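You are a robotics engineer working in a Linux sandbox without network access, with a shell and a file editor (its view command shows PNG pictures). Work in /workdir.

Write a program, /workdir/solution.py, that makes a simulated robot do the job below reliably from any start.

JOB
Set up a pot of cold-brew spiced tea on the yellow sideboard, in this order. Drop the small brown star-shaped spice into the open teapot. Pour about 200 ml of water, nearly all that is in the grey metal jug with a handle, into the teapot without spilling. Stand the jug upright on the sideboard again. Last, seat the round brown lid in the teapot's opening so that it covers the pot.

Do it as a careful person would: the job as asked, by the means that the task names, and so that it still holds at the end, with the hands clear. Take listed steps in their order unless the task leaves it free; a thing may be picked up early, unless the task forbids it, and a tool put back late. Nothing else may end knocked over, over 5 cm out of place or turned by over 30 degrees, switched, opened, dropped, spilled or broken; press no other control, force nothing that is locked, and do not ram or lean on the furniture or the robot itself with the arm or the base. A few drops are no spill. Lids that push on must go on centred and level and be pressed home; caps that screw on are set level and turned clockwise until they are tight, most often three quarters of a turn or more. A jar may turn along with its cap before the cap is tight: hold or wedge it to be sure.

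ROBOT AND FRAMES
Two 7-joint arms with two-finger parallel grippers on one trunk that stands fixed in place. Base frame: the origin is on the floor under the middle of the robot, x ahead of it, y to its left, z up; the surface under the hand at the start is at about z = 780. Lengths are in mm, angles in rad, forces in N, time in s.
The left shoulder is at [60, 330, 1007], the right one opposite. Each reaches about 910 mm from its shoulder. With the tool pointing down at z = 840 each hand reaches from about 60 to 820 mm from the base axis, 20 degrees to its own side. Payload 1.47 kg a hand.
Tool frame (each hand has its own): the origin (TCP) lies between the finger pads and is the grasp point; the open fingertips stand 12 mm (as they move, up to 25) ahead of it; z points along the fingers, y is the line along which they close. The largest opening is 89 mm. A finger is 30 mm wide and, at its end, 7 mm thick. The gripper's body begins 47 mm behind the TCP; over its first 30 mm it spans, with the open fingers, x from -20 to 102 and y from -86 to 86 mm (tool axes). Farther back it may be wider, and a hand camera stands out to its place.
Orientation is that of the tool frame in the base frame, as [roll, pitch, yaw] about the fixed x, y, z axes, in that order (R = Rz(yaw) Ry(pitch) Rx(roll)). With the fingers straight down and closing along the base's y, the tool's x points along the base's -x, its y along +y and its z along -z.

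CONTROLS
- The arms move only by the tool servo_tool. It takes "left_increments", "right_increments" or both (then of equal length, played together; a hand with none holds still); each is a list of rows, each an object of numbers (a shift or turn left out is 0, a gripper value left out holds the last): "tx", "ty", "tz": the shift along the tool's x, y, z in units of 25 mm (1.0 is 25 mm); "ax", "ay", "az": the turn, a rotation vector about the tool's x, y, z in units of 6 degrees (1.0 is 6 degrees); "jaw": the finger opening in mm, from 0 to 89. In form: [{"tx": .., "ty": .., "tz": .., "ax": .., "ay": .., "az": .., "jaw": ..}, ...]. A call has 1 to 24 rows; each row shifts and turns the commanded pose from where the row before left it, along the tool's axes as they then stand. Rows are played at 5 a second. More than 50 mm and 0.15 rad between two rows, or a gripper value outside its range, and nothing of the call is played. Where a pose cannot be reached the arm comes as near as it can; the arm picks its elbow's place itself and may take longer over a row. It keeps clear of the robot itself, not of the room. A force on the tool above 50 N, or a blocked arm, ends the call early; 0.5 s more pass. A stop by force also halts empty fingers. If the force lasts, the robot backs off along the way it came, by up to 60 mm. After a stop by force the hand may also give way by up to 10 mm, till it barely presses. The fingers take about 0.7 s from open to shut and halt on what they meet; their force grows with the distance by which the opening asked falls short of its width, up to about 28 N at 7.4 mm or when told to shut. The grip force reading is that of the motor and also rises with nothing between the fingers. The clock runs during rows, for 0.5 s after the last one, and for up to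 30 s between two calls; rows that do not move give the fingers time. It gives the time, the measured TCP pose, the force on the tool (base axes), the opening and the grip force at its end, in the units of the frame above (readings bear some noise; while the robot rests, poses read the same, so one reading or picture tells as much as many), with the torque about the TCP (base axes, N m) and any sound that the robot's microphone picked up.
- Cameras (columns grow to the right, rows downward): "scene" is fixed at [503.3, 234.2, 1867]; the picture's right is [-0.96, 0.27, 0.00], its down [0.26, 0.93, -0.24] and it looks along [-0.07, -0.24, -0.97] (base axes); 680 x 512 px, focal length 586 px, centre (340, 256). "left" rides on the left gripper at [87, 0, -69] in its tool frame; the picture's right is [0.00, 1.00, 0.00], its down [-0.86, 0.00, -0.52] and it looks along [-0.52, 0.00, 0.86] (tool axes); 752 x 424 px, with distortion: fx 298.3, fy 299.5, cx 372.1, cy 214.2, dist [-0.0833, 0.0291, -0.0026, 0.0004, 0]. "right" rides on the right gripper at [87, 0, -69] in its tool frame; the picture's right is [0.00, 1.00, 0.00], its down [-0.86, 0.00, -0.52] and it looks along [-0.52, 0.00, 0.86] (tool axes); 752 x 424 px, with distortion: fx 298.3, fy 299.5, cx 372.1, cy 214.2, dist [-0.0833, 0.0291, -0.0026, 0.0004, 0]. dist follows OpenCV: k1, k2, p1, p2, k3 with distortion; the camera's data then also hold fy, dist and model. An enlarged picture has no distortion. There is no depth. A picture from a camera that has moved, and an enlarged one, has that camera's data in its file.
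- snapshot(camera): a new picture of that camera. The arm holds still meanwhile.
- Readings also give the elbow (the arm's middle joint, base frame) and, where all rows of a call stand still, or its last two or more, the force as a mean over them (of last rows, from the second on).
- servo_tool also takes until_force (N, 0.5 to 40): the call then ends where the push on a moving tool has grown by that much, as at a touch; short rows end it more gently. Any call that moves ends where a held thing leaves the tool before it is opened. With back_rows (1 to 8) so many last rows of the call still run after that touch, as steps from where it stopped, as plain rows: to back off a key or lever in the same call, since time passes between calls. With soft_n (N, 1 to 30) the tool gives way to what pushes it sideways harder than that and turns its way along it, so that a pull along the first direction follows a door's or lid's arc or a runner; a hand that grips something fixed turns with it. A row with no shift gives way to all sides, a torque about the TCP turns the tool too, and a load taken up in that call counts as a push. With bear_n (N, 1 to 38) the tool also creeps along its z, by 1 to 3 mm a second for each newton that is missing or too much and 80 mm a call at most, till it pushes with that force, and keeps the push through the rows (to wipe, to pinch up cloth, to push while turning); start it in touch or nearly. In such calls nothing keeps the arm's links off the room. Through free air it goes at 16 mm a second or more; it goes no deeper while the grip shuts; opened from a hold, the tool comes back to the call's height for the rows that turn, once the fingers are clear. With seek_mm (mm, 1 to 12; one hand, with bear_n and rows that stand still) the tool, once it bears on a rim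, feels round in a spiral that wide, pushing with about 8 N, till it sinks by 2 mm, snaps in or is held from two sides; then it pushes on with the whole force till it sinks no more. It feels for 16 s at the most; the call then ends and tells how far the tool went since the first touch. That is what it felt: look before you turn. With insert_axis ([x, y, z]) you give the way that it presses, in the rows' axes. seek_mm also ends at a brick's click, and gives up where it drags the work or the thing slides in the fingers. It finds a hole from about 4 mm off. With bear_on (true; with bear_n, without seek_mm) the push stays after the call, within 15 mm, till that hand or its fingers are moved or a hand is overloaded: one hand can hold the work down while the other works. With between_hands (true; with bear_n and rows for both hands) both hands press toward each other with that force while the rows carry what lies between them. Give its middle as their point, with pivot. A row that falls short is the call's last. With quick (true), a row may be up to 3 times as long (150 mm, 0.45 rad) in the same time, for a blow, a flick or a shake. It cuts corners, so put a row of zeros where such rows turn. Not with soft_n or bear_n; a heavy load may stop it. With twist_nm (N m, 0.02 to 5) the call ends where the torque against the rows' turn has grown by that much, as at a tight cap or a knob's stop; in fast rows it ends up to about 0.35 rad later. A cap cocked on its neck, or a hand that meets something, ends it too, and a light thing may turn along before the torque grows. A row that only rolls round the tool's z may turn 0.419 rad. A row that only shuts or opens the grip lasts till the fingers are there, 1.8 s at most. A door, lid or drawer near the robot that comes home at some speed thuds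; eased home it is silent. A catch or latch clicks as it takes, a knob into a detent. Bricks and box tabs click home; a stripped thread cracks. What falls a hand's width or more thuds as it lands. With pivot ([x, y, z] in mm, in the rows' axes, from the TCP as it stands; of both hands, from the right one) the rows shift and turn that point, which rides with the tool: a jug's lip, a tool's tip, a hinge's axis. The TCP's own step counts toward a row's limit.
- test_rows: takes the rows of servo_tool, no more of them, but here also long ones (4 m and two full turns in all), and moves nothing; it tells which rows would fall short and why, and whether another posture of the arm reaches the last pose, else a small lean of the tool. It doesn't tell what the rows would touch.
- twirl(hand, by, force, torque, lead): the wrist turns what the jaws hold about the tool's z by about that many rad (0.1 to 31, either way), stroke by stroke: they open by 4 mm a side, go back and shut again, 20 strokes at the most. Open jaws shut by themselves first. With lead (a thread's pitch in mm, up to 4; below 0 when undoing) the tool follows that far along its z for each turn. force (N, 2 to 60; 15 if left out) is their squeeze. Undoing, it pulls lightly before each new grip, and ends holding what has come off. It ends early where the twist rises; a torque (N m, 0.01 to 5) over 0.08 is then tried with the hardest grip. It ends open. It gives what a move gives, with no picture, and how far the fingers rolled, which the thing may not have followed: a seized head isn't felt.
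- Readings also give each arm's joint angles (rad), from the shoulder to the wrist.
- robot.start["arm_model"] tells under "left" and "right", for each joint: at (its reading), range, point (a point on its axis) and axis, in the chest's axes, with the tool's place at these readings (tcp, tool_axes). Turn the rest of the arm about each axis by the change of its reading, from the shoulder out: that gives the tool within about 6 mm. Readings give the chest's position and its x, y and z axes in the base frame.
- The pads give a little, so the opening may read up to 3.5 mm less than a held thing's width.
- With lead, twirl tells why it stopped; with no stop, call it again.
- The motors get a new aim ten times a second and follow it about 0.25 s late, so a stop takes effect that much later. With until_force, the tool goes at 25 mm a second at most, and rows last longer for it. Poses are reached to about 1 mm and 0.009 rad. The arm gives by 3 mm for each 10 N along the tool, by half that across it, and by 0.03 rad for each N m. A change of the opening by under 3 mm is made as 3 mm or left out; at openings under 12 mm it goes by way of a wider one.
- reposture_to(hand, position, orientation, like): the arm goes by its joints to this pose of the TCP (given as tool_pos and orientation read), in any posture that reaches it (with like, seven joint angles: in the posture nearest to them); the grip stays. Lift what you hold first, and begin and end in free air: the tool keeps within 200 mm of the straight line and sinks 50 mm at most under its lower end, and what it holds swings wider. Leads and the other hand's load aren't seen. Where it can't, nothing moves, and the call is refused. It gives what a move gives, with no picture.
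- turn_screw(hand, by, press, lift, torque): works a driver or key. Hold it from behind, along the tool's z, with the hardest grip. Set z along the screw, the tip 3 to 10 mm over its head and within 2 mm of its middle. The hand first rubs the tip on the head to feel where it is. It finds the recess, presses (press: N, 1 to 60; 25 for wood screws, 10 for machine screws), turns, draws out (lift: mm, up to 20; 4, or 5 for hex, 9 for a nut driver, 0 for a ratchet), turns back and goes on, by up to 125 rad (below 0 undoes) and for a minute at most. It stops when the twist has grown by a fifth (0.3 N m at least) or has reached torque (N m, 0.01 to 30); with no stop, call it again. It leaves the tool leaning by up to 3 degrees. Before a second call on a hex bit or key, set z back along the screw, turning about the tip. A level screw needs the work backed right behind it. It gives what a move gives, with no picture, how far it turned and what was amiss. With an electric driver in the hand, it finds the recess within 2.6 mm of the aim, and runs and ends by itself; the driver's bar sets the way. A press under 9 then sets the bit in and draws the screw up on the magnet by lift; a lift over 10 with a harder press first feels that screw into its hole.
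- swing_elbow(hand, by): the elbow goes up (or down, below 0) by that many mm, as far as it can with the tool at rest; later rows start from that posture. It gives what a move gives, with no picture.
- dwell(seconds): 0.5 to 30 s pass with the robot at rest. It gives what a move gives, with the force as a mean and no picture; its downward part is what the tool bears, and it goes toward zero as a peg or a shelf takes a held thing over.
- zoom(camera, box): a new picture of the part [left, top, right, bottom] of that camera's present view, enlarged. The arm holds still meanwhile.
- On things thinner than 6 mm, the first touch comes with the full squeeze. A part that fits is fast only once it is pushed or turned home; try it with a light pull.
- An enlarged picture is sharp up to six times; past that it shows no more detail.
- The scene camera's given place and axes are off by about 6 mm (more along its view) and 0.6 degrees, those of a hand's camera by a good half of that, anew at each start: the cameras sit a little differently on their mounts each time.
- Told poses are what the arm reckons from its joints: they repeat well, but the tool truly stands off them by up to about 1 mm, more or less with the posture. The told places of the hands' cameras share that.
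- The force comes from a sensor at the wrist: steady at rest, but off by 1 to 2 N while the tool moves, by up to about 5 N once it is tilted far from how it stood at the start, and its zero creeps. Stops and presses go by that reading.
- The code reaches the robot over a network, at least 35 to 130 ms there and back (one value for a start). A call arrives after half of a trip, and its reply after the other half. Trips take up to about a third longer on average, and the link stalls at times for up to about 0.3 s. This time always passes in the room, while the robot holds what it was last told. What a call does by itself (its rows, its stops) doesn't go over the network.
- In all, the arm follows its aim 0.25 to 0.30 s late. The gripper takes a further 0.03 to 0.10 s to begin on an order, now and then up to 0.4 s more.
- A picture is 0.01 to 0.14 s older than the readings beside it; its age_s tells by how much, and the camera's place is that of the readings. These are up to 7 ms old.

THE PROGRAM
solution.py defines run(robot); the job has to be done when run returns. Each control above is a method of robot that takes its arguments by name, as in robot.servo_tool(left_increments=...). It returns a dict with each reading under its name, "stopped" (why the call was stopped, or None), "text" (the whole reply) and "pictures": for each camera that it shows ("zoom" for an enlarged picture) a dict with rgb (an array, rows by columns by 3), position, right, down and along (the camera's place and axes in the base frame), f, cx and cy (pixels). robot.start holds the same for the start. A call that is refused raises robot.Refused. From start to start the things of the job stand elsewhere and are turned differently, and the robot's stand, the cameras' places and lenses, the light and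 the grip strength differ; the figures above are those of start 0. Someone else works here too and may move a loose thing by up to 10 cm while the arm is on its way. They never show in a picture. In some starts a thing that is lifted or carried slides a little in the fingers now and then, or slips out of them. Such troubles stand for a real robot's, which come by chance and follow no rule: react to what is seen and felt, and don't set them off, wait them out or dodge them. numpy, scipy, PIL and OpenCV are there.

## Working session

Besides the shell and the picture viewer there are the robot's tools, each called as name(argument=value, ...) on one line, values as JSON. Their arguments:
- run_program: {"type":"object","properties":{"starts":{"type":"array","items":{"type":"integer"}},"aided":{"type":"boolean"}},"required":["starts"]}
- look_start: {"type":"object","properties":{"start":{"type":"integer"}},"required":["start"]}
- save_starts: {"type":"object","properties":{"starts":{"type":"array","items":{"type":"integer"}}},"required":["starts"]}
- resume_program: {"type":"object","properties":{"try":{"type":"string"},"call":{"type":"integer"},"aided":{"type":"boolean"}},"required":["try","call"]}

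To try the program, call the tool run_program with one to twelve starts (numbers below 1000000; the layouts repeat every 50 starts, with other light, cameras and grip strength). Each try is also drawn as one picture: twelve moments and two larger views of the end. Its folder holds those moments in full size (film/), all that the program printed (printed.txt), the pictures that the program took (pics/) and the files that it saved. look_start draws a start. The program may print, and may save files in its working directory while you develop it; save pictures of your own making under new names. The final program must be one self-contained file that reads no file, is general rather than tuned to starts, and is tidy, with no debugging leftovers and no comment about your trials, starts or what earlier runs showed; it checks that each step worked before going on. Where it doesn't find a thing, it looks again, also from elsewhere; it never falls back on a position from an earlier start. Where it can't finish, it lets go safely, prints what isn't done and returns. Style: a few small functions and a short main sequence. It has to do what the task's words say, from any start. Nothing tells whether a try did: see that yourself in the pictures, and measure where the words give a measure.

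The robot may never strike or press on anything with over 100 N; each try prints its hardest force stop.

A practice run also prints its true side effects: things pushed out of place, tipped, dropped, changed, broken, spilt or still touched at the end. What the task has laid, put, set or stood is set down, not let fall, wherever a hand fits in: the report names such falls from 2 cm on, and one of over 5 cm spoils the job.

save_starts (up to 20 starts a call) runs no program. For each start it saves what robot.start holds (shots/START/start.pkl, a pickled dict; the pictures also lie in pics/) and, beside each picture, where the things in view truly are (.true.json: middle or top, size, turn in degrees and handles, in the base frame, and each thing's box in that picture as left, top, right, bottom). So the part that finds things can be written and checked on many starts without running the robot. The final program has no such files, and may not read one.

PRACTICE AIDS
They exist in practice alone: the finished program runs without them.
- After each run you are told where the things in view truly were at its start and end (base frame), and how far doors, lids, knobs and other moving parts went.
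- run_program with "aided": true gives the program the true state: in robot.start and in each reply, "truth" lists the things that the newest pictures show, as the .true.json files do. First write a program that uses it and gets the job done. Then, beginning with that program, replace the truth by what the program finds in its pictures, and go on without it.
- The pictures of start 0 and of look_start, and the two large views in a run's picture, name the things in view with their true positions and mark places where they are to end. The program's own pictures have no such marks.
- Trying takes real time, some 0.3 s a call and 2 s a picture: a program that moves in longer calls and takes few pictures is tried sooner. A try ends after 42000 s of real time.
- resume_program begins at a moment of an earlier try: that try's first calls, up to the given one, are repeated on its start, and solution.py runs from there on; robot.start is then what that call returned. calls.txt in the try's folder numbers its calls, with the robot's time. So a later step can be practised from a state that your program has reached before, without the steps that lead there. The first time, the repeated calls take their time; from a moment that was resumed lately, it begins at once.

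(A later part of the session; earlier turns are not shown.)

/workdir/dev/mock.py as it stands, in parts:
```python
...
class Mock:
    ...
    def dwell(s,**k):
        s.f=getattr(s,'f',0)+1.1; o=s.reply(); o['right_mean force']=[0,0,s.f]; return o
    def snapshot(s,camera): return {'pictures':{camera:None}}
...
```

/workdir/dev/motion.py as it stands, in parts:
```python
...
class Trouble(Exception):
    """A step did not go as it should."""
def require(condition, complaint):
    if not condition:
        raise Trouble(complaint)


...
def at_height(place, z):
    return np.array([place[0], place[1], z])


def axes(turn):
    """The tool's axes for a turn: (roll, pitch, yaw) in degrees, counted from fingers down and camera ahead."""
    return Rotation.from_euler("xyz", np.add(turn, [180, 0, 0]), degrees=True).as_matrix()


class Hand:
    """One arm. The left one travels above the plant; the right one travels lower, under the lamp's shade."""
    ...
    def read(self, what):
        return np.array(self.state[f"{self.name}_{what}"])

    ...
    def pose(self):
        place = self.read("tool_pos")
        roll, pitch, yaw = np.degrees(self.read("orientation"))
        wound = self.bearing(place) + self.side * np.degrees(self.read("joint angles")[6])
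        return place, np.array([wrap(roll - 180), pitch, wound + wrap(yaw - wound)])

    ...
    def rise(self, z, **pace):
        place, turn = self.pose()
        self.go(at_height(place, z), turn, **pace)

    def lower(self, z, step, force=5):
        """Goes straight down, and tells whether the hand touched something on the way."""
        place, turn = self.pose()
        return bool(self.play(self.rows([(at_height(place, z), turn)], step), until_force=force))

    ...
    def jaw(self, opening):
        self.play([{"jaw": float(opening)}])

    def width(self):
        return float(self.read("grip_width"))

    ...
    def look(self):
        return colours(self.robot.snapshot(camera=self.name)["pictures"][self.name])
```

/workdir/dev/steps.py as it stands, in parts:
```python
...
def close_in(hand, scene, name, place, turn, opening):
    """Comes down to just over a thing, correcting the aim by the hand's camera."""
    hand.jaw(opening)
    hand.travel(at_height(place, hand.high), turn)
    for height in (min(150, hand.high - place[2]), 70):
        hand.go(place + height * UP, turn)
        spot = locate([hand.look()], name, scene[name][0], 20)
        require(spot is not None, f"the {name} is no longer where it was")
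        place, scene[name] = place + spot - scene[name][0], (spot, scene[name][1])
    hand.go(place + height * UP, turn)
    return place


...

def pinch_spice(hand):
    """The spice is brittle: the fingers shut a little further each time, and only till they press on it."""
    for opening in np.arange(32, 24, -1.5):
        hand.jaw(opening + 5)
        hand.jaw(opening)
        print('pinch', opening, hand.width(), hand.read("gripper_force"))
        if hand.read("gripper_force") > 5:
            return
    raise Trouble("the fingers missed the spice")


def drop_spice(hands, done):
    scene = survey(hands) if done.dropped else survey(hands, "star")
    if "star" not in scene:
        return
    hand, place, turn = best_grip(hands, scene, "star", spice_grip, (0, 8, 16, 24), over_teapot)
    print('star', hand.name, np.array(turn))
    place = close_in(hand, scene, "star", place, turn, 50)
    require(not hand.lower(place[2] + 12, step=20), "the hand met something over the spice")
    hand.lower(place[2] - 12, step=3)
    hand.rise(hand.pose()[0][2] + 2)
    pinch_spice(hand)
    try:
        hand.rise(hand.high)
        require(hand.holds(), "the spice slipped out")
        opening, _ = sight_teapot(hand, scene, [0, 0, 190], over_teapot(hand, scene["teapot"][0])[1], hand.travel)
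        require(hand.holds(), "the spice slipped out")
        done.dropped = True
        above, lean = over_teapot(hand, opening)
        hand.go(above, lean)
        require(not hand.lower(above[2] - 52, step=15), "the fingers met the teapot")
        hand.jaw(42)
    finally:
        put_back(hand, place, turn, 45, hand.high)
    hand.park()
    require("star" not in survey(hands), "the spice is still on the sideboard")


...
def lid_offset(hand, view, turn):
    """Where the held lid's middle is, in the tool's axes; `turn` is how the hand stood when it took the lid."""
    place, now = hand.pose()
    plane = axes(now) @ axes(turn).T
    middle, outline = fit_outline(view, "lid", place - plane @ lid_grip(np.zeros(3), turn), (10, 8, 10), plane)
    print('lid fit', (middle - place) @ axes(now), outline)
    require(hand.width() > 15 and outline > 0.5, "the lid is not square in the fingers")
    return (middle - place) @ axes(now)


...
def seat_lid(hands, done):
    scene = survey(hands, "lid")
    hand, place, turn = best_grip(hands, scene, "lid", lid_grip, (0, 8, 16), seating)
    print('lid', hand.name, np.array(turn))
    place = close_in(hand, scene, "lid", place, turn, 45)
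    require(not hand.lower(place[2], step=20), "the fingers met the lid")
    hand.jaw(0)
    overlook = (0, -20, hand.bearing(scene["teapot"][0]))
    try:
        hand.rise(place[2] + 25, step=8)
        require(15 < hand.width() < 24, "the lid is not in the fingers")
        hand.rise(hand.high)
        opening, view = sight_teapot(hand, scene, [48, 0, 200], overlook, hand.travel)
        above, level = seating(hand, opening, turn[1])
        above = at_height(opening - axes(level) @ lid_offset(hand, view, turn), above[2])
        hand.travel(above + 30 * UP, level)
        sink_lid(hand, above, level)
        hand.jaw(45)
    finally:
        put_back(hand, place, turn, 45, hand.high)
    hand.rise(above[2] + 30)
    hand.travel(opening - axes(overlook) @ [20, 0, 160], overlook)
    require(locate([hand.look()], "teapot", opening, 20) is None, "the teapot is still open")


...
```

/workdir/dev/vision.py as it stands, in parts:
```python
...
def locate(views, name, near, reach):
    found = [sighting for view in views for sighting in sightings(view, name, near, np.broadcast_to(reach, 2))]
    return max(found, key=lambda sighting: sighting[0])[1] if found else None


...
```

View /workdir/runs/034_start102/film.png

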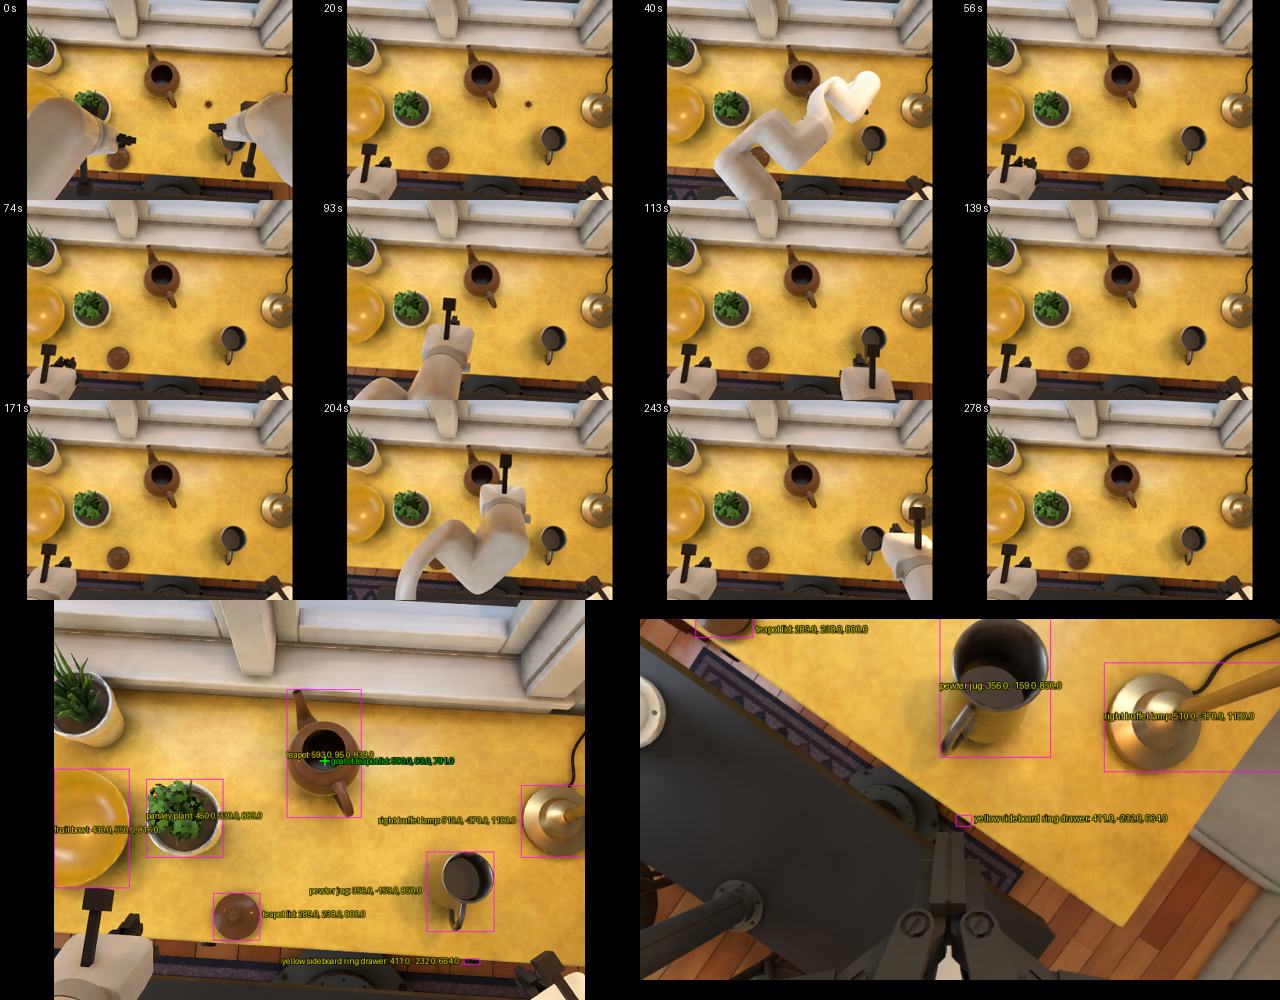

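```bash
cd /workdir; cat dev/motion.py > solution.py; cat >> solution.py <<'E'

def run(robot):
    h = Hand(robot, "left")
    print([t for t in robot.start.get('truth', []) if 'star' in t['name']])
    for o in (35, 32, 29, 26, 23):
        h.jaw(o); a = (h.width(), h.read('gripper_force'), h.state['t'])
        h.state = robot.dwell(seconds=0.5)
        print(o, a, h.width(), h.read('gripper_force'), h.state.get('sound'), h.state['stopped'])
    print(h.state['text'])
    h.rise(h.pose()[0][2] + 30); print(h.width(), h.read('gripper_force'))
    h.lower(h.pose()[0][2] - 35, 3); h.jaw(50); h.rise(900)
    print([t for t in robot.snapshot(camera='left').get('truth', []) if 'star' in t['name']])
E
```

```text
(no output)
```

resume_program(try="034_start102", call=24, aided=true)

```text
start 102: the program ran to its end; ended at 61 s after 15 calls; force stops 0; side effects: none; picture: runs/035_start102/film.png
truly, at the start (base frame, mm): star anise middle [517.0, -95.0, 784.0], turned -179.0 degrees; teapot middle [593.0, 95.0, 839.0], turned -153.0 degrees; pewter jug middle [356.0, -159.0, 850.0], turned 177.0 degrees; yellow sideboard top top [505.0, 305.0, 780.0], turned -90.0 degrees; teapot lid middle [289.0, 238.0, 800.0], turned 153.0 degrees; right buffet lamp middle [510.0, -370.0, 1180.0], turned 180.0 degrees; parsley plant middle [450.0, 330.0, 889.0], turned -90.0 degrees
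truly, at the end (base frame, mm): star anise middle [516.0, -97.0, 784.0], turned -179.0 degrees; teapot middle [593.0, 95.0, 839.0], turned -153.0 degrees; pewter jug middle [356.0, -159.0, 850.0], turned 177.0 degrees; teapot lid middle [289.0, 238.0, 800.0], turned 153.0 degrees; right buffet lamp middle [510.0, -370.0, 1180.0], turned 180.0 degrees; yellow sideboard ring drawer middle [411.0, -232.0, 664.0], slid to 0.0 (shut 0.0, open 323.0); right buffet lamp cord middle [669.0, -423.0, 786.0]; parsley plant middle [450.0, 330.0, 889.0], turned -90.0 degrees
truly, parts that move: yellow sideboard ring drawer slides from 0 (shut) to 323 (open) mm: 0 at the start, 0 to 0 on the way, 0 at the end; yellow sideboard linen drawer slides from 0 (shut) to 323 (open) mm: 0 at the start, 0 to 0 on the way, 0 at the end
[{'name': 'star anise', 'centre': [517.0, -95.0, 784.0], 'size': [32.0, 32.0, 8.0], 'yaw': -179.0, 'tilt': 0, 'foot_top_z': [780.0, 788.0]}]
35 (34.8, array(0.1), 43.7) 34.8 0.1 None None
32 (31.8, array(0.2), 45.7) 31.8 0.1 None None
29 (31.1, array(3.6), 48.0) 31.1 4.5 None None
26 (30.3, array(10.8), 50.2) 30.3 10.7 None None
23 (30.0, array(15.1), 52.5) 30.0 15.4 None None
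t: 53.6
left_tool_pos: [516.4, -97.3, 804.5]
left_orientation: [3.142, 0.002, -0.745]
left_contact_force: [0.5, 0.1, 0.1]
left_mean force: [0.24, 0.01, -0.02]
left_wrist_torque: [0.0, 0.09, -0.01]
left_grip_width: 30.0
left_gripper_force: 15.4
left_joint angles: [0.719, 0.705, 0.044, 1.515, -0.037, 0.925, 0.03]
left_elbow: [231.0, 176.9, 1196.0]
right_tool_pos: [223.8, -214.9, 1040.3]
right_orientation: [-3.14, -0.52, 0.605]
right_contact_force: [1.0, 0.5, 0.2]
right_mean force: [0.91, 0.44, 0.24]
right_wrist_torque: [-0.07, 0.16, -0.02]
right_grip_width: 88.8
right_gripper_force: 0.1
right_joint angles: [0.62, -1.618, -0.002, 2.902, -0.007, 1.337, 0.012]
right_elbow: [-180.0, -501.1, 1046.2]
chest position: [0.1, 0.0, 1006.9]
chest axes: [[1.0, 0.0, 0.0], [0.0, 1.0, 0.0], [0.0, 0.0, 1.0]]
30.0 15.6
[{'name': 'star anise', 'centre': [516.0, -97.0, 784.0], 'size': [32.0, 32.0, 8.0], 'yaw': -179.0, 'tilt': 0, 'foot_top_z': [780.0, 788.0]}]
```

```bash
cd /workdir; sed -i 's/for o in (35, 32, 29, 26, 23):/for o in (36, 33, 30, 27, 24, 21):/; /print(h.state\[.text.\])/d' solution.py
```

```text
(no output)
```

resume_program(try="034_start102", call=24, aided=true)

```text
start 102: the program ran to its end; ended at 64 s after 17 calls; force stops 0; side effects: none; picture: runs/036_start102/film.png
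truly, at the start (base frame, mm): star anise middle [517.0, -95.0, 784.0], turned -179.0 degrees; teapot middle [593.0, 95.0, 839.0], turned -153.0 degrees; pewter jug middle [356.0, -159.0, 850.0], turned 177.0 degrees; yellow sideboard top top [505.0, 305.0, 780.0], turned -90.0 degrees; teapot lid middle [289.0, 238.0, 800.0], turned 153.0 degrees; right buffet lamp middle [510.0, -370.0, 1180.0], turned 180.0 degrees; parsley plant middle [450.0, 330.0, 889.0], turned -90.0 degrees
truly, at the end (base frame, mm): star anise middle [516.0, -96.0, 784.0], turned 177.0 degrees; teapot middle [593.0, 95.0, 839.0], turned -153.0 degrees; pewter jug middle [356.0, -159.0, 850.0], turned 177.0 degrees; teapot lid middle [289.0, 238.0, 800.0], turned 153.0 degrees; right buffet lamp middle [510.0, -370.0, 1180.0], turned 180.0 degrees; yellow sideboard ring drawer middle [411.0, -232.0, 664.0], slid to 0.0 (shut 0.0, open 323.0); right buffet lamp cord middle [669.0, -423.0, 786.0]; parsley plant middle [450.0, 330.0, 889.0], turned -90.0 degrees
truly, parts that move: yellow sideboard ring drawer slides from 0 (shut) to 323 (open) mm: 0 at the start, 0 to 0 on the way, 0 at the end; yellow sideboard linen drawer slides from 0 (shut) to 323 (open) mm: 0 at the start, 0 to 0 on the way, 0 at the end
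[{'name': 'star anise', 'centre': [517.0, -95.0, 784.0], 'size': [32.0, 32.0, 8.0], 'yaw': -179.0, 'tilt': 0, 'foot_top_z': [780.0, 788.0]}]
36 (35.5, array(0.1), 43.7) 35.5 0.1 None None
33 (32.9, array(0.), 45.7) 32.9 0.1 None None
30 (31.1, array(2.3), 48.3) 31.1 3.3 None None
27 (30.7, array(8.), 50.5) 30.7 7.9 None None
24 (30.0, array(14.2), 52.5) 30.0 14.5 None None
21 (29.6, array(20.5), 55.1) 29.6 20.2 None None
29.6 20.4
[{'name': 'star anise', 'centre': [516.0, -96.0, 784.0], 'size': [32.0, 32.0, 8.0], 'yaw': 177.0, 'tilt': 0, 'foot_top_z': [780.0, 788.0]}]
```

```bash
cd /workdir; python3 - <<'E'
s=open('dev/steps.py').read()
a=s.index('def pinch_spice'); b=s.index('def drop_spice')
s=s[:a]+'''def pinch_spice(hand):
    """The spice is brittle: the fingers shut in small steps, and only till it holds them well apart."""
    for opening in range(35, 19, -3):
        hand.jaw(opening)
        if hand.width() > opening + 4.2:
            print('pinch', opening, hand.width(), hand.read("gripper_force"))
            return
    hand.jaw(45)
    raise Trouble("the fingers missed the spice")


'''+s[b:]
s=s.replace("spot = locate([hand.look()], name, scene[name][0], 20)","spot = locate([hand.look()], name, scene[name][0], 25)")
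s=s.replace('''    try:
        hand.rise(place[2] + 25, step=8)
        require(15 < hand.width() < 24, "the lid is not in the fingers")
        hand.rise(hand.high)
''','''    try:
        gripped = lid_offset(hand, hand.look(), turn)
        hand.rise(hand.high, step=12)
''')
s=s.replace('''        above = at_height(opening - axes(level) @ lid_offset(hand, view, turn), above[2])
''','''        offset = lid_offset(hand, view, turn)
        slid = offset[2] - gripped[2]
        require(slid < 8, "the lid slid in the fingers")
        above = at_height(opening - axes(level) @ offset, above[2] + slid)
''')
s=s.replace('require(hand.width() > 15 and outline > 0.5, "the lid is not square','require(15 < hand.width() < 24 and outline > 0.5, "the lid is not square')
open('dev/steps.py','w').write(s)
E
cat dev/motion.py dev/vision.py dev/steps.py dev/hooks.py > solution.py; python3 -c "import solution"
```

```text
(no output)
```

run_program(starts=[102,103,104,105,106,107,108,109], aided=true)

```text
start 102: the program ran to its end; ended at 272 s after 159 calls; force stops 0; side effects: none; picture: runs/037_start102/film.png
truly, at the start (base frame, mm): star anise middle [517.0, -95.0, 784.0], turned -179.0 degrees; teapot middle [593.0, 95.0, 839.0], turned -153.0 degrees; pewter jug middle [356.0, -159.0, 850.0], turned 177.0 degrees; yellow sideboard top top [505.0, 305.0, 780.0], turned -90.0 degrees; teapot lid middle [289.0, 238.0, 800.0], turned 153.0 degrees; right buffet lamp middle [510.0, -370.0, 1180.0], turned 180.0 degrees; parsley plant middle [450.0, 330.0, 889.0], turned -90.0 degrees
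truly, at the end (base frame, mm): teapot middle [593.0, 95.0, 839.0], turned -153.0 degrees; pewter jug middle [358.0, -157.0, 850.0], turned 176.0 degrees; yellow sideboard top top [505.0, 305.0, 780.0], turned -90.0 degrees; teapot lid middle [590.0, 93.0, 909.0], turned 148.0 degrees; parsley plant middle [450.0, 330.0, 889.0], turned -90.0 degrees; right buffet lamp middle [510.0, -370.0, 1180.0], turned 180.0 degrees; fruit bowl middle [430.0, 550.0, 816.0], turned -90.0 degrees; yellow sideboard ring drawer middle [411.0, -232.0, 664.0], slid to 0.0 (shut 0.0, open 323.0)
truly, parts that move: yellow sideboard ring drawer slides from 0 (shut) to 323 (open) mm: 0 at the start, 0 to 0 on the way, 0 at the end; yellow sideboard linen drawer slides from 0 (shut) to 323 (open) mm: 0 at the start, 0 to 0 on the way, 0 at the end
   [survey] 3 star 4 lid 2 teapot 1/1d jug 5/-1d plant 10 lamp 7
star left [  0.    0.  -42.7]
pinch 26 30.3 11.2
   [held] star [-1.3 -0.1 17.4] tilt 21 turn [ -0.1 -19.9] w 30.0 t 51.6
   [truth] star [ 535.  117. 1061.] -> [606. 111. 794.] yaw -162.0 -105.0 tilt 0 t 64.8
   [survey] 3 lid 3 teapot 2/1d jug 5/0d plant 10 lamp 7
   [survey] 3 lid 2 teapot 3/1d jug 5/-1d plant 9 lamp 4
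heading -7 pinch [  0.    0.  -26.5] handle 176
rim [  0. -42. -22.] 0.89615595 10.7
   [held] jug [-18.4 -28.4  47.5] tilt 0 turn [-0.3 -0.2] w 10.7 t 116.1
rim [  0.  -39.  -21.5] 0.86918616 10.7
   [held] jug [-18.5 -29.3  48. ] tilt 1 turn [ 0.2 -0.6] w 10.7 t 121.6
rim [  0.  -39.5 -22. ] 0.83992094 10.7
   [held] jug [-17.9 -29.   46.8] tilt 59 turn [-60.2   0. ] w 10.7 t 128.2
rim [  0. -39. -22.] 0.71907127 10.7
POURED 1.62 slid 0.0
   [truth] star [606. 111. 794.] -> [585. 133. 813.] yaw -105.0 -166.0 tilt 9 t 144.6
rim [  0.  -39.5 -21.5] 0.7447887 10.7
POURED 2.2300000000000004 slid 0.5
put back True [ 0.2 -0.1 -0.6] [ 0.5 -0.1 -3.1]
   [truth] jug [ 667.    90.4 1070. ] -> [ 381.4 -158.6  921. ] yaw -85.0 176.0 tilt 0 t 180.8
   [truth] star [585. 133. 813.] -> [571. 110. 815.] yaw -166.0 116.0 tilt 1 t 180.8
   [survey] 3 lid 3 teapot 2/1d jug 5/-1d plant 9 lamp 9
lid left [  0.    0.  -21.2]
lid fit [-0.2  2.2 40.5] 0.7398717
   [stop] 216.0 stopped in row 5 (left hand): the held thing left the tool; the commanded pose is now the measured one
Trouble: stopped in row 5 (left hand): the held thing left the tool; the commanded pose is now the measured one
   [survey] 3 lid 2 teapot 2/1d jug 4/-1d plant 8 lamp 7
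lid left [  0.    0.  -22.3]
lid fit [-0.8  2.  40. ] 0.7577757
   [held] lid [-4.7  0.3 39.7] tilt 20 turn [  0.2 -20. ] w 19.6 t 258.3
lid fit [-0.8  2.  40. ] 0.78876114
seat 0.20000000000004547 [ 0.3  0.3 -0.3]
   [truth] lid [ 494.  135. 1032.] -> [590.  93. 899.] yaw 148.0 148.0 tilt 0 t 268.9

start 103: the program ran to its end; ended at 209 s after 128 calls; force stops 0; side effects: none; picture: runs/037_start103/film.png
truly, at the start (base frame, mm): star anise middle [355.0, -88.0, 784.0], turned 170.0 degrees; teapot middle [506.0, 70.0, 839.0], turned 0.0 degrees; pewter jug middle [495.0, -74.0, 850.0], turned 7.0 degrees; yellow sideboard top top [505.0, 355.0, 780.0], turned -90.0 degrees; teapot lid middle [425.0, 242.0, 800.0], turned 7.0 degrees; right buffet lamp middle [510.0, -320.0, 1180.0], turned 180.0 degrees; parsley plant middle [450.0, 380.0, 889.0], turned -90.0 degrees
truly, at the end (base frame, mm): teapot middle [506.0, 70.0, 839.0], turned 0.0 degrees; pewter jug middle [497.0, -76.0, 850.0], turned -1.0 degrees; yellow sideboard top top [505.0, 355.0, 780.0], turned -90.0 degrees; teapot lid middle [509.0, 68.0, 909.0], turned -52.0 degrees; parsley plant middle [450.0, 380.0, 889.0], turned -90.0 degrees; right buffet lamp middle [510.0, -320.0, 1180.0], turned 180.0 degrees; yellow sideboard ring drawer middle [411.0, -182.0, 664.0], slid to 0.0 (shut 0.0, open 323.0); fruit bowl middle [430.0, 600.0, 816.0], turned -90.0 degrees
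truly, parts that move: yellow sideboard ring drawer slides from 0 (shut) to 323 (open) mm: 0 at the start, 0 to 0 on the way, 0 at the end
   [survey] 3 star 1 lid 1 teapot 5/0d jug 8/-1d plant 17 lamp 1
star right [  0.    8.  144.4]
pinch 23 28.5 15.2
   [held] star [-2.8  0.1 21. ] tilt 28 turn [ -0.1 -20.2] w 28.5 t 48.8
   [truth] star [ 470.   32. 1057.] -> [518.  95. 793.] yaw 68.0 -157.0 tilt 174 t 61.3
   [survey] 3 lid 2 teapot 6/0d jug 9/-1d plant 14 lamp 1
   [survey] 3 lid 1 teapot 1/0d jug 9/-1d plant 13 lamp 1
heading -8 pinch [ 0.   0.  28.5] handle 6
   [truth] jug [471.7 -76.9 921. ] -> [473.5 -72.4 921. ] yaw 7.0 1.0 tilt 0 t 105.7
rim [  0.  -43.5 -19. ] 0.80612266 10.3
   [held] jug [ 17.7 -26.8  48.3] tilt 0 turn [-0.3 -0.1] w 9.9 t 113.0
rim [  0. -43. -18.] 0.79557383 9.9
   [held] jug [ 16.8 -26.4  48.4] tilt 0 turn [ 0.1 -0.5] w 9.9 t 116.0
rim [  0.  -42.5 -19. ] 0.78485686 9.9
   [held] jug [ 16.9 -26.7  48.4] tilt 59 turn [-59.5   0.3] w 10.3 t 121.8
rim [  0.  -42.  -18.5] 0.6457706 10.3
POURED 2.2199999999999998 slid 0.5
put back True [-0.7  0.1  3.4] [-0.1 -0.6 -3.9]
   [truth] jug [ 589.8   60.4 1071. ] -> [473.5 -75.6 921. ] yaw 67.0 -1.0 tilt 0 t 153.2
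   [truth] star [518.  95. 793.] -> [524.  98. 814.] yaw -157.0 -144.0 tilt 179 t 153.2
   [survey] 3 lid 2 teapot 1/0d jug 9/-1d plant 13 lamp 1
lid left [   0.    16.  -118.7]
lid fit [ 7.4  0.9 39.9] 0.68777144
   [held] lid [ 0.5 -0.2 38.7] tilt 35 turn [ -0.1 -19.9] w 19.8 t 193.1
lid fit [ 6.5  1.4 40.1] 0.7968228
seat -0.02197701711429545 [-0.1 -0.4 -1.3]
   [truth] lid [ 423.  121. 1034.] -> [509.  68. 899.] yaw 93.0 -52.0 tilt 0 t 205.9

start 104: the program ran to its end; ended at 336 s after 194 calls; force stops 0; side effects: pewter jug tipped; spilled 227 ml or g; pewter jug was dropped, not set down; something was spilt; picture: runs/037_start104/film.png
truly, at the start (base frame, mm): star anise middle [312.0, 20.0, 784.0], turned -61.0 degrees; teapot middle [506.0, -30.0, 839.0], turned 0.0 degrees; pewter jug middle [433.0, -176.0, 850.0], turned 12.0 degrees; yellow sideboard top top [505.0, 255.0, 780.0], turned -90.0 degrees; teapot lid middle [538.0, 103.0, 800.0], turned 79.0 degrees; parsley plant middle [450.0, 280.0, 889.0], turned -90.0 degrees; right buffet lamp middle [510.0, -420.0, 1180.0], turned 180.0 degrees
truly, at the end (base frame, mm): teapot middle [506.0, -30.0, 839.0], turned 0.0 degrees; pewter jug middle [500.0, -275.0, 817.0], turned 23.0 degrees; yellow sideboard top top [505.0, 255.0, 780.0], turned -90.0 degrees; teapot lid middle [538.0, 103.0, 800.0], turned 79.0 degrees; parsley plant middle [450.0, 280.0, 889.0], turned -90.0 degrees; right buffet lamp middle [510.0, -421.0, 1180.0], turned -180.0 degrees; fruit bowl middle [430.0, 500.0, 816.0], turned -90.0 degrees; yellow sideboard ring drawer middle [411.0, -282.0, 664.0], slid to 0.0 (shut 0.0, open 323.0)
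truly, parts that move: yellow sideboard ring drawer slides from 0 (shut) to 323 (open) mm: 0 at the start, 0 to 0 on the way, 0 at the end; yellow sideboard linen drawer slides from 0 (shut) to 323 (open) mm: 0 at the start, 0 to 0 on the way, 0 at the end
   [survey] 3 star 5 lid 3 teapot 3/0d jug 3/0d plant 13 lamp 7
star left [   0.     0.  -170.2]
pinch 23 28.0 13.5
   [held] star [-4.   1.1 19.3] tilt 21 turn [  0.2 -20. ] w 27.2 t 50.0
   [truth] star [ 462.   10. 1058.] -> [551.  -6. 804.] yaw 77.0 -143.0 tilt 125 t 63.2
   [survey] 3 lid 3 teapot 2/0d jug 3/1d plant 12 lamp 4
   [survey] 3 lid 2 teapot 2/0d jug 4/0d plant 12 lamp 5
heading -7 pinch [ 0.   0.  34.5] handle 12
rim [  0.  -39.5 -20. ] 0.89443344 10.8
   [stop] 111.1 stopped in row 16 (right hand): the held thing left the tool; the commanded pose is now the measured one
Trouble: stopped in row 16 (right hand): the held thing left the tool; the commanded pose is now the measured one
   [truth] jug [ 411.9 -181.5  922. ] -> [ 478.4 -284.2  888. ] yaw 11.0 23.0 tilt 94 t 116.7
Trouble: the jug was not found
Trouble: the jug was not found
Trouble: the jug was not found
Trouble: the jug was not found
Trouble: the jug was not found
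Not done: pouring the water and standing the jug up again; seating the lid

start 105: the program ran to its end; ended at 662 s after 395 calls; force stops 0; side effects: none; picture: runs/037_start105/film.png
truly, at the start (base frame, mm): star anise middle [439.0, -138.0, 784.0], turned 23.0 degrees; teapot middle [423.0, 33.0, 839.0], turned 179.0 degrees; pewter jug middle [316.0, -121.0, 850.0], turned -173.0 degrees; yellow sideboard top top [505.0, 305.0, 780.0], turned -90.0 degrees; teapot lid middle [318.0, 301.0, 800.0], turned 85.0 degrees; right buffet lamp middle [510.0, -370.0, 1180.0], turned -180.0 degrees; parsley plant middle [450.0, 330.0, 889.0], turned -90.0 degrees
truly, at the end (base frame, mm): star anise middle [456.0, 16.0, 811.0], turned 57.0 degrees; teapot middle [423.0, 33.0, 839.0], turned 179.0 degrees; pewter jug middle [319.0, -120.0, 850.0], turned -174.0 degrees; yellow sideboard top top [505.0, 305.0, 780.0], turned -90.0 degrees; teapot lid middle [346.0, 387.0, 800.0], turned 87.0 degrees; parsley plant middle [450.0, 330.0, 889.0], turned -90.0 degrees; right buffet lamp middle [510.0, -370.0, 1180.0], turned -180.0 degrees; fruit bowl middle [430.0, 550.0, 816.0], turned -90.0 degrees; yellow sideboard ring drawer middle [411.0, -232.0, 664.0], slid to 0.0 (shut 0.0, open 323.0)
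truly, parts that move: yellow sideboard ring drawer slides from 0 (shut) to 323 (open) mm: 0 at the start, 0 to 0 on the way, 0 at the end; yellow sideboard linen drawer slides from 0 (shut) to 323 (open) mm: 0 at the start, 0 to 0 on the way, 0 at the end
1 t 310.8
lid fit [ 7.7 -0.2 35.1] 0.7275221
seat 7.600443712956007 [ 0.  -0.2  1. ]
seat 7.500443712955985 [ 0.3 -0.3  1. ]
seat 7.500443712955985 [-0.3 -0.4  1. ]
seat 7.300443712956053 [ 0.5 -0.2  1.1]
seat 7.20044371295603 [ 0.5 -0.6  1.1]
seat 7.20044371295603 [0.  0.1 0.6]
seat 7.400443712955962 [ 0.2 -0.6  0.8]
put back True [ 2.  -0.3  0. ] [ 0.4 -0.4  0.9]
Trouble: the lid did not sink into the opening
   [truth] lid [ 341.  100. 1031.] -> [346. 387. 790.] yaw -91.0 85.0 tilt 0 t 373.5
   [survey] 3 lid 6 teapot 2/0d jug 6/-2d plant 19 lamp 7
lid left [  0.   16.  132.3]
lid fit [ 8.1 -0.1 36.6] 0.63129646
   [held] lid [-4.6 -0.2 41.8] tilt 36 turn [  0. -20.] w 19.1 t 408.9
lid fit [ 7.1 -0.8 35.8] 0.72489244
seat 8.57710060302361 [ 0.4 -0.1  1. ]
seat 8.677100603023518 [ 0.2 -0.1  0.7]
seat 8.477100603023587 [-0.1  0.4  0.9]
seat 8.277100603023541 [ 0.  -0.2  1. ]
seat 8.07710060302361 [-0.4  1.   1.1]
seat 8.477100603023587 [ 0.5 -0.2  0.8]
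seat 8.377100603023564 [0.  0.1 0.7]
put back True [1.  0.  1.3] [ 0.3 -0.3 -0.5]
Trouble: the lid did not sink into the opening
   [truth] lid [ 342.   99. 1030.] -> [347. 386. 790.] yaw -93.0 86.0 tilt 0 t 470.8
   [survey] 3 lid 7 teapot 2/0d jug 7/-2d plant 19 lamp 7
lid left [  0.   16.  132.2]
lid fit [ 8.4 -0.5 33.9] 0.63909364
   [held] lid [-3.7  0.  39.2] tilt 36 turn [  0.1 -20. ] w 19.1 t 505.1
lid fit [ 7.5 -1.5 34.7] 0.7340528
seat 5.233105335730215 [ 0.5 -0.3  0.5]
seat 5.133105335730193 [ 0.4 -0.1  0.6]
seat 5.333105335730238 [ 0.4 -0.4  0.6]
seat 5.133105335730193 [ 0.2 -0.1  1. ]
seat 5.0331053357302835 [-0.7  0.5  0.9]
seat 5.0331053357302835 [ 0.4 -0.7  0.5]
seat 5.133105335730193 [ 0.3 -0.1  0.7]
put back True [-0.6  0.9 -1.1] [ 0.  -0.1  1.1]
Trouble: the lid did not sink into the opening
   [truth] lid [ 341.   99. 1032.] -> [345. 387. 790.] yaw -91.0 87.0 tilt 0 t 568.1
   [survey] 3 lid 6 teapot 2/0d jug 6/-2d plant 19 lamp 7
lid left [  0.   16.  132.4]
lid fit [ 8.7 -0.5 34.8] 0.6388408
   [held] lid [-3.9  0.1 39.4] tilt 36 turn [ -0.1 -20.1] w 19.1 t 603.1
lid fit [ 7.9 -1.9 35. ] 0.7366371
seat 6.507259732937655 [ 0.1 -0.3  0.6]
seat 6.407259732937632 [-0.1  0.   0.8]
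seat 6.507259732937655 [ 0.1 -0.5  0.8]
seat 6.207259732937587 [ 0.6 -0.4  0.5]
seat 6.207259732937587 [0.1 0.  0.3]
seat 6.407259732937632 [0.2 0.2 0.8]
seat 6.407259732937632 [ 0.7 -0.4  0.5]
put back True [ 0.9  0.1 -0.7] [ 0.3 -0.3  0.4]
Trouble: the lid did not sink into the opening
Not done: seating the lid

start 106: the program ran to its end; ended at 248 s after 147 calls; force stops 0; side effects: none; picture: runs/037_start106/film.png
truly, at the start (base frame, mm): star anise middle [510.0, 22.0, 784.0], turned 17.0 degrees; teapot middle [597.0, -139.0, 839.0], turned 169.0 degrees; pewter jug middle [355.0, -178.0, 850.0], turned -2.0 degrees; yellow sideboard top top [505.0, 255.0, 780.0], turned -90.0 degrees; teapot lid middle [372.0, 140.0, 800.0], turned -164.0 degrees; right buffet lamp middle [510.0, -420.0, 1180.0], turned 180.0 degrees; parsley plant middle [450.0, 280.0, 889.0], turned -90.0 degrees
truly, at the end (base frame, mm): teapot middle [597.0, -139.0, 839.0], turned 168.0 degrees; pewter jug middle [355.0, -180.0, 850.0], turned -1.0 degrees; yellow sideboard top top [505.0, 255.0, 780.0], turned -90.0 degrees; teapot lid middle [591.0, -137.0, 909.0], turned 51.0 degrees; parsley plant middle [450.0, 280.0, 889.0], turned -90.0 degrees; right buffet lamp middle [510.0, -420.0, 1180.0], turned 180.0 degrees; yellow sideboard ring drawer middle [411.0, -282.0, 664.0], slid to 0.0 (shut 0.0, open 323.0)
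truly, parts that move: yellow sideboard ring drawer slides from 0 (shut) to 323 (open) mm: 0 at the start, 0 to 0 on the way, 0 at the end
   [survey] 3 star 3 lid 3 teapot 3/-1d jug 6/0d plant 11 lamp 10
star left [  0.    0.  -19.3]
pinch 26 30.4 8.4
   [held] star [ 1.   0.4 18.9] tilt 20 turn [  0.2 -19.8] w 30.4 t 50.3
   [truth] star [ 552. -103. 1060.] -> [ 621. -140.  794.] yaw -4.0 -27.0 tilt 0 t 64.3
   [survey] 3 lid 3 teapot 3/-1d jug 6/-1d plant 12 lamp 10
   [survey] 3 lid 3 teapot 3/-1d jug 6/0d plant 12 lamp 10
heading -10 pinch [ 0.   0.  20.5] handle 358
rim [  0.  -38.5 -23.5] 0.90113616 11.2
   [held] jug [ 18.1 -29.   46.5] tilt 0 turn [-0.4 -0.1] w 10.8 t 117.0
rim [  0.  -35.5 -22.5] 0.8737827 10.8
   [held] jug [ 18.8 -28.5  46.4] tilt 1 turn [-0.2 -0.5] w 10.8 t 120.4
rim [  0.  -36.  -23.5] 0.85985243 10.8
   [held] jug [ 18.9 -29.7  46.5] tilt 59 turn [-59.5   0.2] w 11.2 t 126.7
rim [  0.  -37.  -23.5] 0.7833062 11.2
POURED 1.9000000000000004 slid 0.0
put back True [ 0.5 -0.2 -0.7] [-0.3 -0.1 -2.7]
   [truth] jug [ 676.2 -154.8 1068. ] -> [ 331.5 -179.6  921. ] yaw 68.0 -1.0 tilt 0 t 160.1
   [truth] star [ 621. -140.  794.] -> [ 557. -122.  813.] yaw -27.0 -91.0 tilt 1 t 160.1
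   [survey] 3 lid 3 teapot 9/0d jug 7/0d plant 13 lamp 9
lid left [  0.   8. -46.]
lid fit [ 1.7 -2.1 43.5] 0.72972333
   [held] lid [-0.3  0.9 37.9] tilt 28 turn [  0.  -19.8] w 19.9 t 200.1
lid fit [ 1.8 -1.7 42. ] 0.7370187
seat 8.191151837885627 [ 0.5 -0.1 -0.7]
seat 8.091151837885604 [ 0.2 -0.1 -0.1]
seat 8.29115183788565 [ 0.4 -0.1  0.2]
seat 8.29115183788565 [ 0.4 -0.2  0.1]
seat 7.491151837885582 [ 0.5 -0.2 -0.1]
seat 6.691151837885627 [0.2 0.  0.6]
seat 3.0911518378856044 [ 2.2 -2.4 -0.7]
   [truth] lid [ 514.  -64. 1034.] -> [ 591. -137.  899.] yaw -156.0 51.0 tilt 0 t 244.1

start 107: the program ran to its end; ended at 215 s after 128 calls; force stops 0; side effects: none; picture: runs/037_start107/film.png
truly, at the start (base frame, mm): star anise middle [306.0, -23.0, 784.0], turned 43.0 degrees; teapot middle [575.0, 36.0, 839.0], turned 11.0 degrees; pewter jug middle [400.0, -181.0, 850.0], turned -90.0 degrees; yellow sideboard top top [505.0, 355.0, 780.0], turned -90.0 degrees; teapot lid middle [413.0, 220.0, 800.0], turned 100.0 degrees; right buffet lamp middle [510.0, -320.0, 1180.0], turned 180.0 degrees; parsley plant middle [450.0, 380.0, 889.0], turned -90.0 degrees
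truly, at the end (base frame, mm): teapot middle [575.0, 36.0, 839.0], turned 11.0 degrees; pewter jug middle [398.0, -177.0, 850.0], turned -94.0 degrees; yellow sideboard top top [505.0, 355.0, 780.0], turned -90.0 degrees; teapot lid middle [577.0, 38.0, 909.0], turned 88.0 degrees; parsley plant middle [450.0, 380.0, 889.0], turned -90.0 degrees; right buffet lamp middle [510.0, -320.0, 1180.0], turned 180.0 degrees; yellow sideboard ring drawer middle [411.0, -182.0, 664.0], slid to 0.0 (shut 0.0, open 323.0); fruit bowl middle [430.0, 600.0, 816.0], turned -90.0 degrees
truly, parts that move: yellow sideboard ring drawer slides from 0 (shut) to 323 (open) mm: 0 at the start, 0 to 0 on the way, 0 at the end
   [survey] 3 star 2 lid 3 teapot 5/1d jug 2/-1d plant 17 lamp 3
star right [ 0.  0. 51.]
pinch 23 29.7 15.5
   [held] star [-2.4  0.1 19.5] tilt 20 turn [ -0.  -20.1] w 29.7 t 50.1
   [truth] star [ 525.    6. 1059.] -> [597.  17. 794.] yaw 25.0 58.0 tilt 0 t 65.0
   [survey] 3 lid 3 teapot 5/1d jug 3/-1d plant 18 lamp 3
   [survey] 3 lid 3 teapot 5/1d jug 3/-1d plant 18 lamp 3
heading -9 pinch [ 0.   0.  66.5] handle 269
rim [  0.  -42.5 -18.5] 0.83170146 11.2
   [held] jug [-19.3 -29.9  47.7] tilt 0 turn [-0.3  0.2] w 11.2 t 118.8
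rim [  0. -43. -18.] 0.82706404 11.2
   [held] jug [-19.6 -30.3  47.5] tilt 0 turn [ 0.  -0.3] w 11.2 t 122.2
rim [  0.  -43.5 -18. ] 0.83319265 11.2
   [held] jug [-19.8 -30.   46.9] tilt 59 turn [-59.1   0.1] w 11.2 t 128.1
rim [  0. -43. -18.] 0.7092347 11.2
POURED 1.9500000000000002 slid 0.5
put back True [-0.1  0.3  0. ] [-0.3 -0.1 -3.3]
   [truth] jug [ 657.6   33.5 1069. ] -> [ 399.6 -153.6  921. ] yaw -89.0 -94.0 tilt 0 t 161.1
   [truth] star [597.  17. 794.] -> [548.  10. 814.] yaw 58.0 -166.0 tilt 1 t 161.1
   [survey] 3 lid 3 teapot 5/1d jug 1/0d plant 18 lamp 3
lid left [  0.    0.  -17.4]
lid fit [ 0.4 -2.2 42. ] 0.7395497
   [held] lid [-4.6 -0.7 40.1] tilt 20 turn [  0.2 -20.2] w 20.1 t 201.0
lid fit [-0.3 -2.5 42. ] 0.7471037
seat -0.09999999999990905 [ 0.2 -0.2  0.1]
   [truth] lid [ 485.   92. 1032.] -> [577.  38. 899.] yaw 87.0 88.0 tilt 0 t 211.1

start 108: the program ran to its end; ended at 256 s after 158 calls; force stops 0; side effects: none; picture: runs/037_start108/film.png
truly, at the start (base frame, mm): star anise middle [493.0, -118.0, 784.0], turned -81.0 degrees; teapot middle [598.0, 101.0, 839.0], turned -15.0 degrees; pewter jug middle [292.0, -255.0, 850.0], turned 80.0 degrees; yellow sideboard top top [505.0, 305.0, 780.0], turned -90.0 degrees; teapot lid middle [389.0, -33.0, 800.0], turned -113.0 degrees; right buffet lamp middle [510.0, -370.0, 1180.0], turned 180.0 degrees; parsley plant middle [450.0, 330.0, 889.0], turned -90.0 degrees
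truly, at the end (base frame, mm): teapot middle [598.0, 101.0, 839.0], turned -15.0 degrees; pewter jug middle [319.0, -260.0, 850.0], turned 64.0 degrees; yellow sideboard top top [505.0, 305.0, 780.0], turned -90.0 degrees; teapot lid middle [600.0, 101.0, 909.0], turned -89.0 degrees; parsley plant middle [450.0, 330.0, 889.0], turned -90.0 degrees; right buffet lamp middle [510.0, -370.0, 1180.0], turned 180.0 degrees; fruit bowl middle [430.0, 550.0, 816.0], turned -90.0 degrees; yellow sideboard ring drawer middle [411.0, -232.0, 664.0], slid to 0.0 (shut 0.0, open 323.0)
truly, parts that move: yellow sideboard ring drawer slides from 0 (shut) to 323 (open) mm: 0 at the start, 0 to 0 on the way, 0 at the end
   [survey] 3 star 2 lid 5 teapot 4/0d jug 4/0d plant 11 lamp 9
star left [  0.    0.  -45.8]
pinch 23 29.7 14.1
   [held] star [-2.6  0.2 20. ] tilt 20 turn [  0.1 -20.1] w 29.7 t 49.1
   [truth] star [ 542.  127. 1058.] -> [622.  78. 794.] yaw -59.0 -94.0 tilt 0 t 62.8
   [survey] 3 lid 6 teapot 5/0d jug 4/-1d plant 13 lamp 9
   [survey] 3 lid 5 teapot 4/0d jug 4/-1d plant 12 lamp 9
heading -6 pinch [  0.    0.  101.5] handle 79
rim [  0. -37. -22.] 0.8496167 10.5
   [held] jug [ 13.2 -16.5  83.4] tilt 9 turn [ 0.2 -0.4] w 6.8 t 113.1
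rim [  0.  -43.5   5.5] 0.23408967 6.8
put back True [ 0.7 -0.7 45.4] [-0.5 -0.3 -6.3]
Trouble: the jug is not square in the fingers
   [truth] jug [ 295.2 -277.8 1037. ] -> [ 306.4 -278.5  921. ] yaw 68.0 66.0 tilt 0 t 124.2
   [survey] 3 lid 5 teapot 5/0d jug 4/0d plant 1 lamp 9
heading -6 pinch [ 0.   0.  88.5] handle 66
rim [  0.  -37.  -21.5] 0.8226038 10.5
   [held] jug [ 17.5 -28.2  48.2] tilt 0 turn [-0.1  0.2] w 10.5 t 157.4
rim [  0.  -37.  -21.5] 0.82395345 10.5
   [held] jug [ 17.  -28.   48.1] tilt 0 turn [ 0.2 -0.3] w 10.5 t 162.4
rim [  0.  -36.5 -21. ] 0.81074226 10.5
   [held] jug [ 17.  -28.7  48. ] tilt 60 turn [-60.   -0.2] w 10.5 t 169.2
rim [  0.  -38.  -21.5] 0.7241241 10.5
POURED 1.75 slid 0.0
put back True [-1.2 -0.7  6.9] [-0.5  0.  -4.4]
   [truth] jug [ 678.3   88.8 1072. ] -> [ 308.7 -281.1  921. ] yaw 71.0 64.0 tilt 0 t 203.8
   [truth] star [622.  78. 794.] -> [629.  74. 814.] yaw -94.0 152.0 tilt 1 t 203.8
   [survey] 3 lid 5 teapot 3/1d jug 4/1d plant 10 lamp 9
lid left [  0.    0.  -47.3]
lid fit [-2.1 -0.6 47. ] 0.772515
   [held] lid [-5.1  0.9 39.6] tilt 20 turn [  0.2 -20.1] w 19.7 t 243.2
lid fit [-1.4 -0.7 46. ] 0.7707508
seat 2.299999999999841 [-0.4 -0.1  0.4]
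   [truth] lid [ 503.  139. 1031.] -> [600. 101. 899.] yaw -91.0 -89.0 tilt 0 t 252.7

start 109: the program ran to its end; ended at 210 s after 128 calls; force stops 0; side effects: none; picture: runs/037_start109/film.png
truly, at the start (base frame, mm): star anise middle [363.0, -162.0, 784.0], turned -158.0 degrees; teapot middle [563.0, 48.0, 839.0], turned -68.0 degrees; pewter jug middle [450.0, -181.0, 850.0], turned -90.0 degrees; yellow sideboard top top [555.0, 355.0, 780.0], turned -90.0 degrees; teapot lid middle [352.0, 106.0, 800.0], turned 57.0 degrees; right buffet lamp middle [560.0, -320.0, 1180.0], turned 180.0 degrees; parsley plant middle [500.0, 380.0, 889.0], turned -90.0 degrees
truly, at the end (base frame, mm): teapot middle [563.0, 48.0, 839.0], turned -67.0 degrees; pewter jug middle [446.0, -177.0, 850.0], turned -95.0 degrees; yellow sideboard top top [555.0, 355.0, 780.0], turned -90.0 degrees; teapot lid middle [564.0, 47.0, 909.0], turned 65.0 degrees; parsley plant middle [500.0, 380.0, 889.0], turned -90.0 degrees; right buffet lamp middle [560.0, -320.0, 1180.0], turned 180.0 degrees; yellow sideboard ring drawer middle [461.0, -182.0, 664.0], slid to 0.0 (shut 0.0, open 323.0)
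truly, parts that move: yellow sideboard ring drawer slides from 0 (shut) to 323 (open) mm: 0 at the start, 0 to 0 on the way, 0 at the end
   [survey] 3 star 1 lid 9 teapot 4/2d jug 3/-1d plant 18 lamp 6
star right [  0.  24. 179.]
pinch 23 28.1 14.4
   [held] star [ 4.2 -0.3 23.4] tilt 44 turn [ -0. -20.] w 28.1 t 48.8
   [truth] star [ 518.   14. 1057.] -> [594.  45. 793.] yaw 72.0 8.0 tilt 174 t 61.7
   [survey] 3 lid 9 teapot 4/2d jug 3/-1d plant 18 lamp 6
   [survey] 3 lid 8 teapot 4/2d jug 3/-1d plant 17 lamp 6
heading -8 pinch [ 0.   0.  66.5] handle 269
   [truth] jug [ 450.  -157.5  921. ] -> [ 451.  -153.6  921. ] yaw -90.0 -95.0 tilt 0 t 108.1
rim [  0.  -43.  -20.5] 0.8186902 11.2
   [held] jug [-19.3 -29.9  47.5] tilt 0 turn [-0.3  0. ] w 11.2 t 115.6
rim [  0.  -43.5 -20.5] 0.80967873 11.2
   [held] jug [-19.3 -30.   47.9] tilt 1 turn [0.  0.1] w 11.2 t 118.8
rim [  0.  -43.  -20.5] 0.7978553 11.2
   [held] jug [-19.4 -30.3  47.6] tilt 59 turn [-59.7  -0.2] w 11.2 t 124.9
rim [  0.  -42.5 -19.5] 0.6319082 11.2
POURED 1.96 slid 1.0
put back True [-0.4  0.2 -0.6] [-0.2  0.1 -2.5]
   [truth] jug [ 640.2   43.5 1068. ] -> [ 448.  -153.6  921. ] yaw -88.0 -95.0 tilt 0 t 157.0
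   [truth] star [594.  45. 793.] -> [594.  45. 814.] yaw 8.0 7.0 tilt 179 t 157.0
   [survey] 3 lid 9 teapot 4/2d jug 4/-1d plant 17 lamp 6
lid left [  0.    0.  -36.5]
lid fit [ 2.   1.  38.5] 0.797792
   [held] lid [ 0.  -0.1 39.4] tilt 19 turn [  0.  -19.7] w 19.6 t 197.0
lid fit [ 0.9  1.2 39.5] 0.7865106
seat -0.8000000000001819 [ 0.4 -0.2  0.4]
   [truth] lid [ 474.   94. 1034.] -> [564.  47. 899.] yaw 63.0 65.0 tilt 0 t 206.4
```

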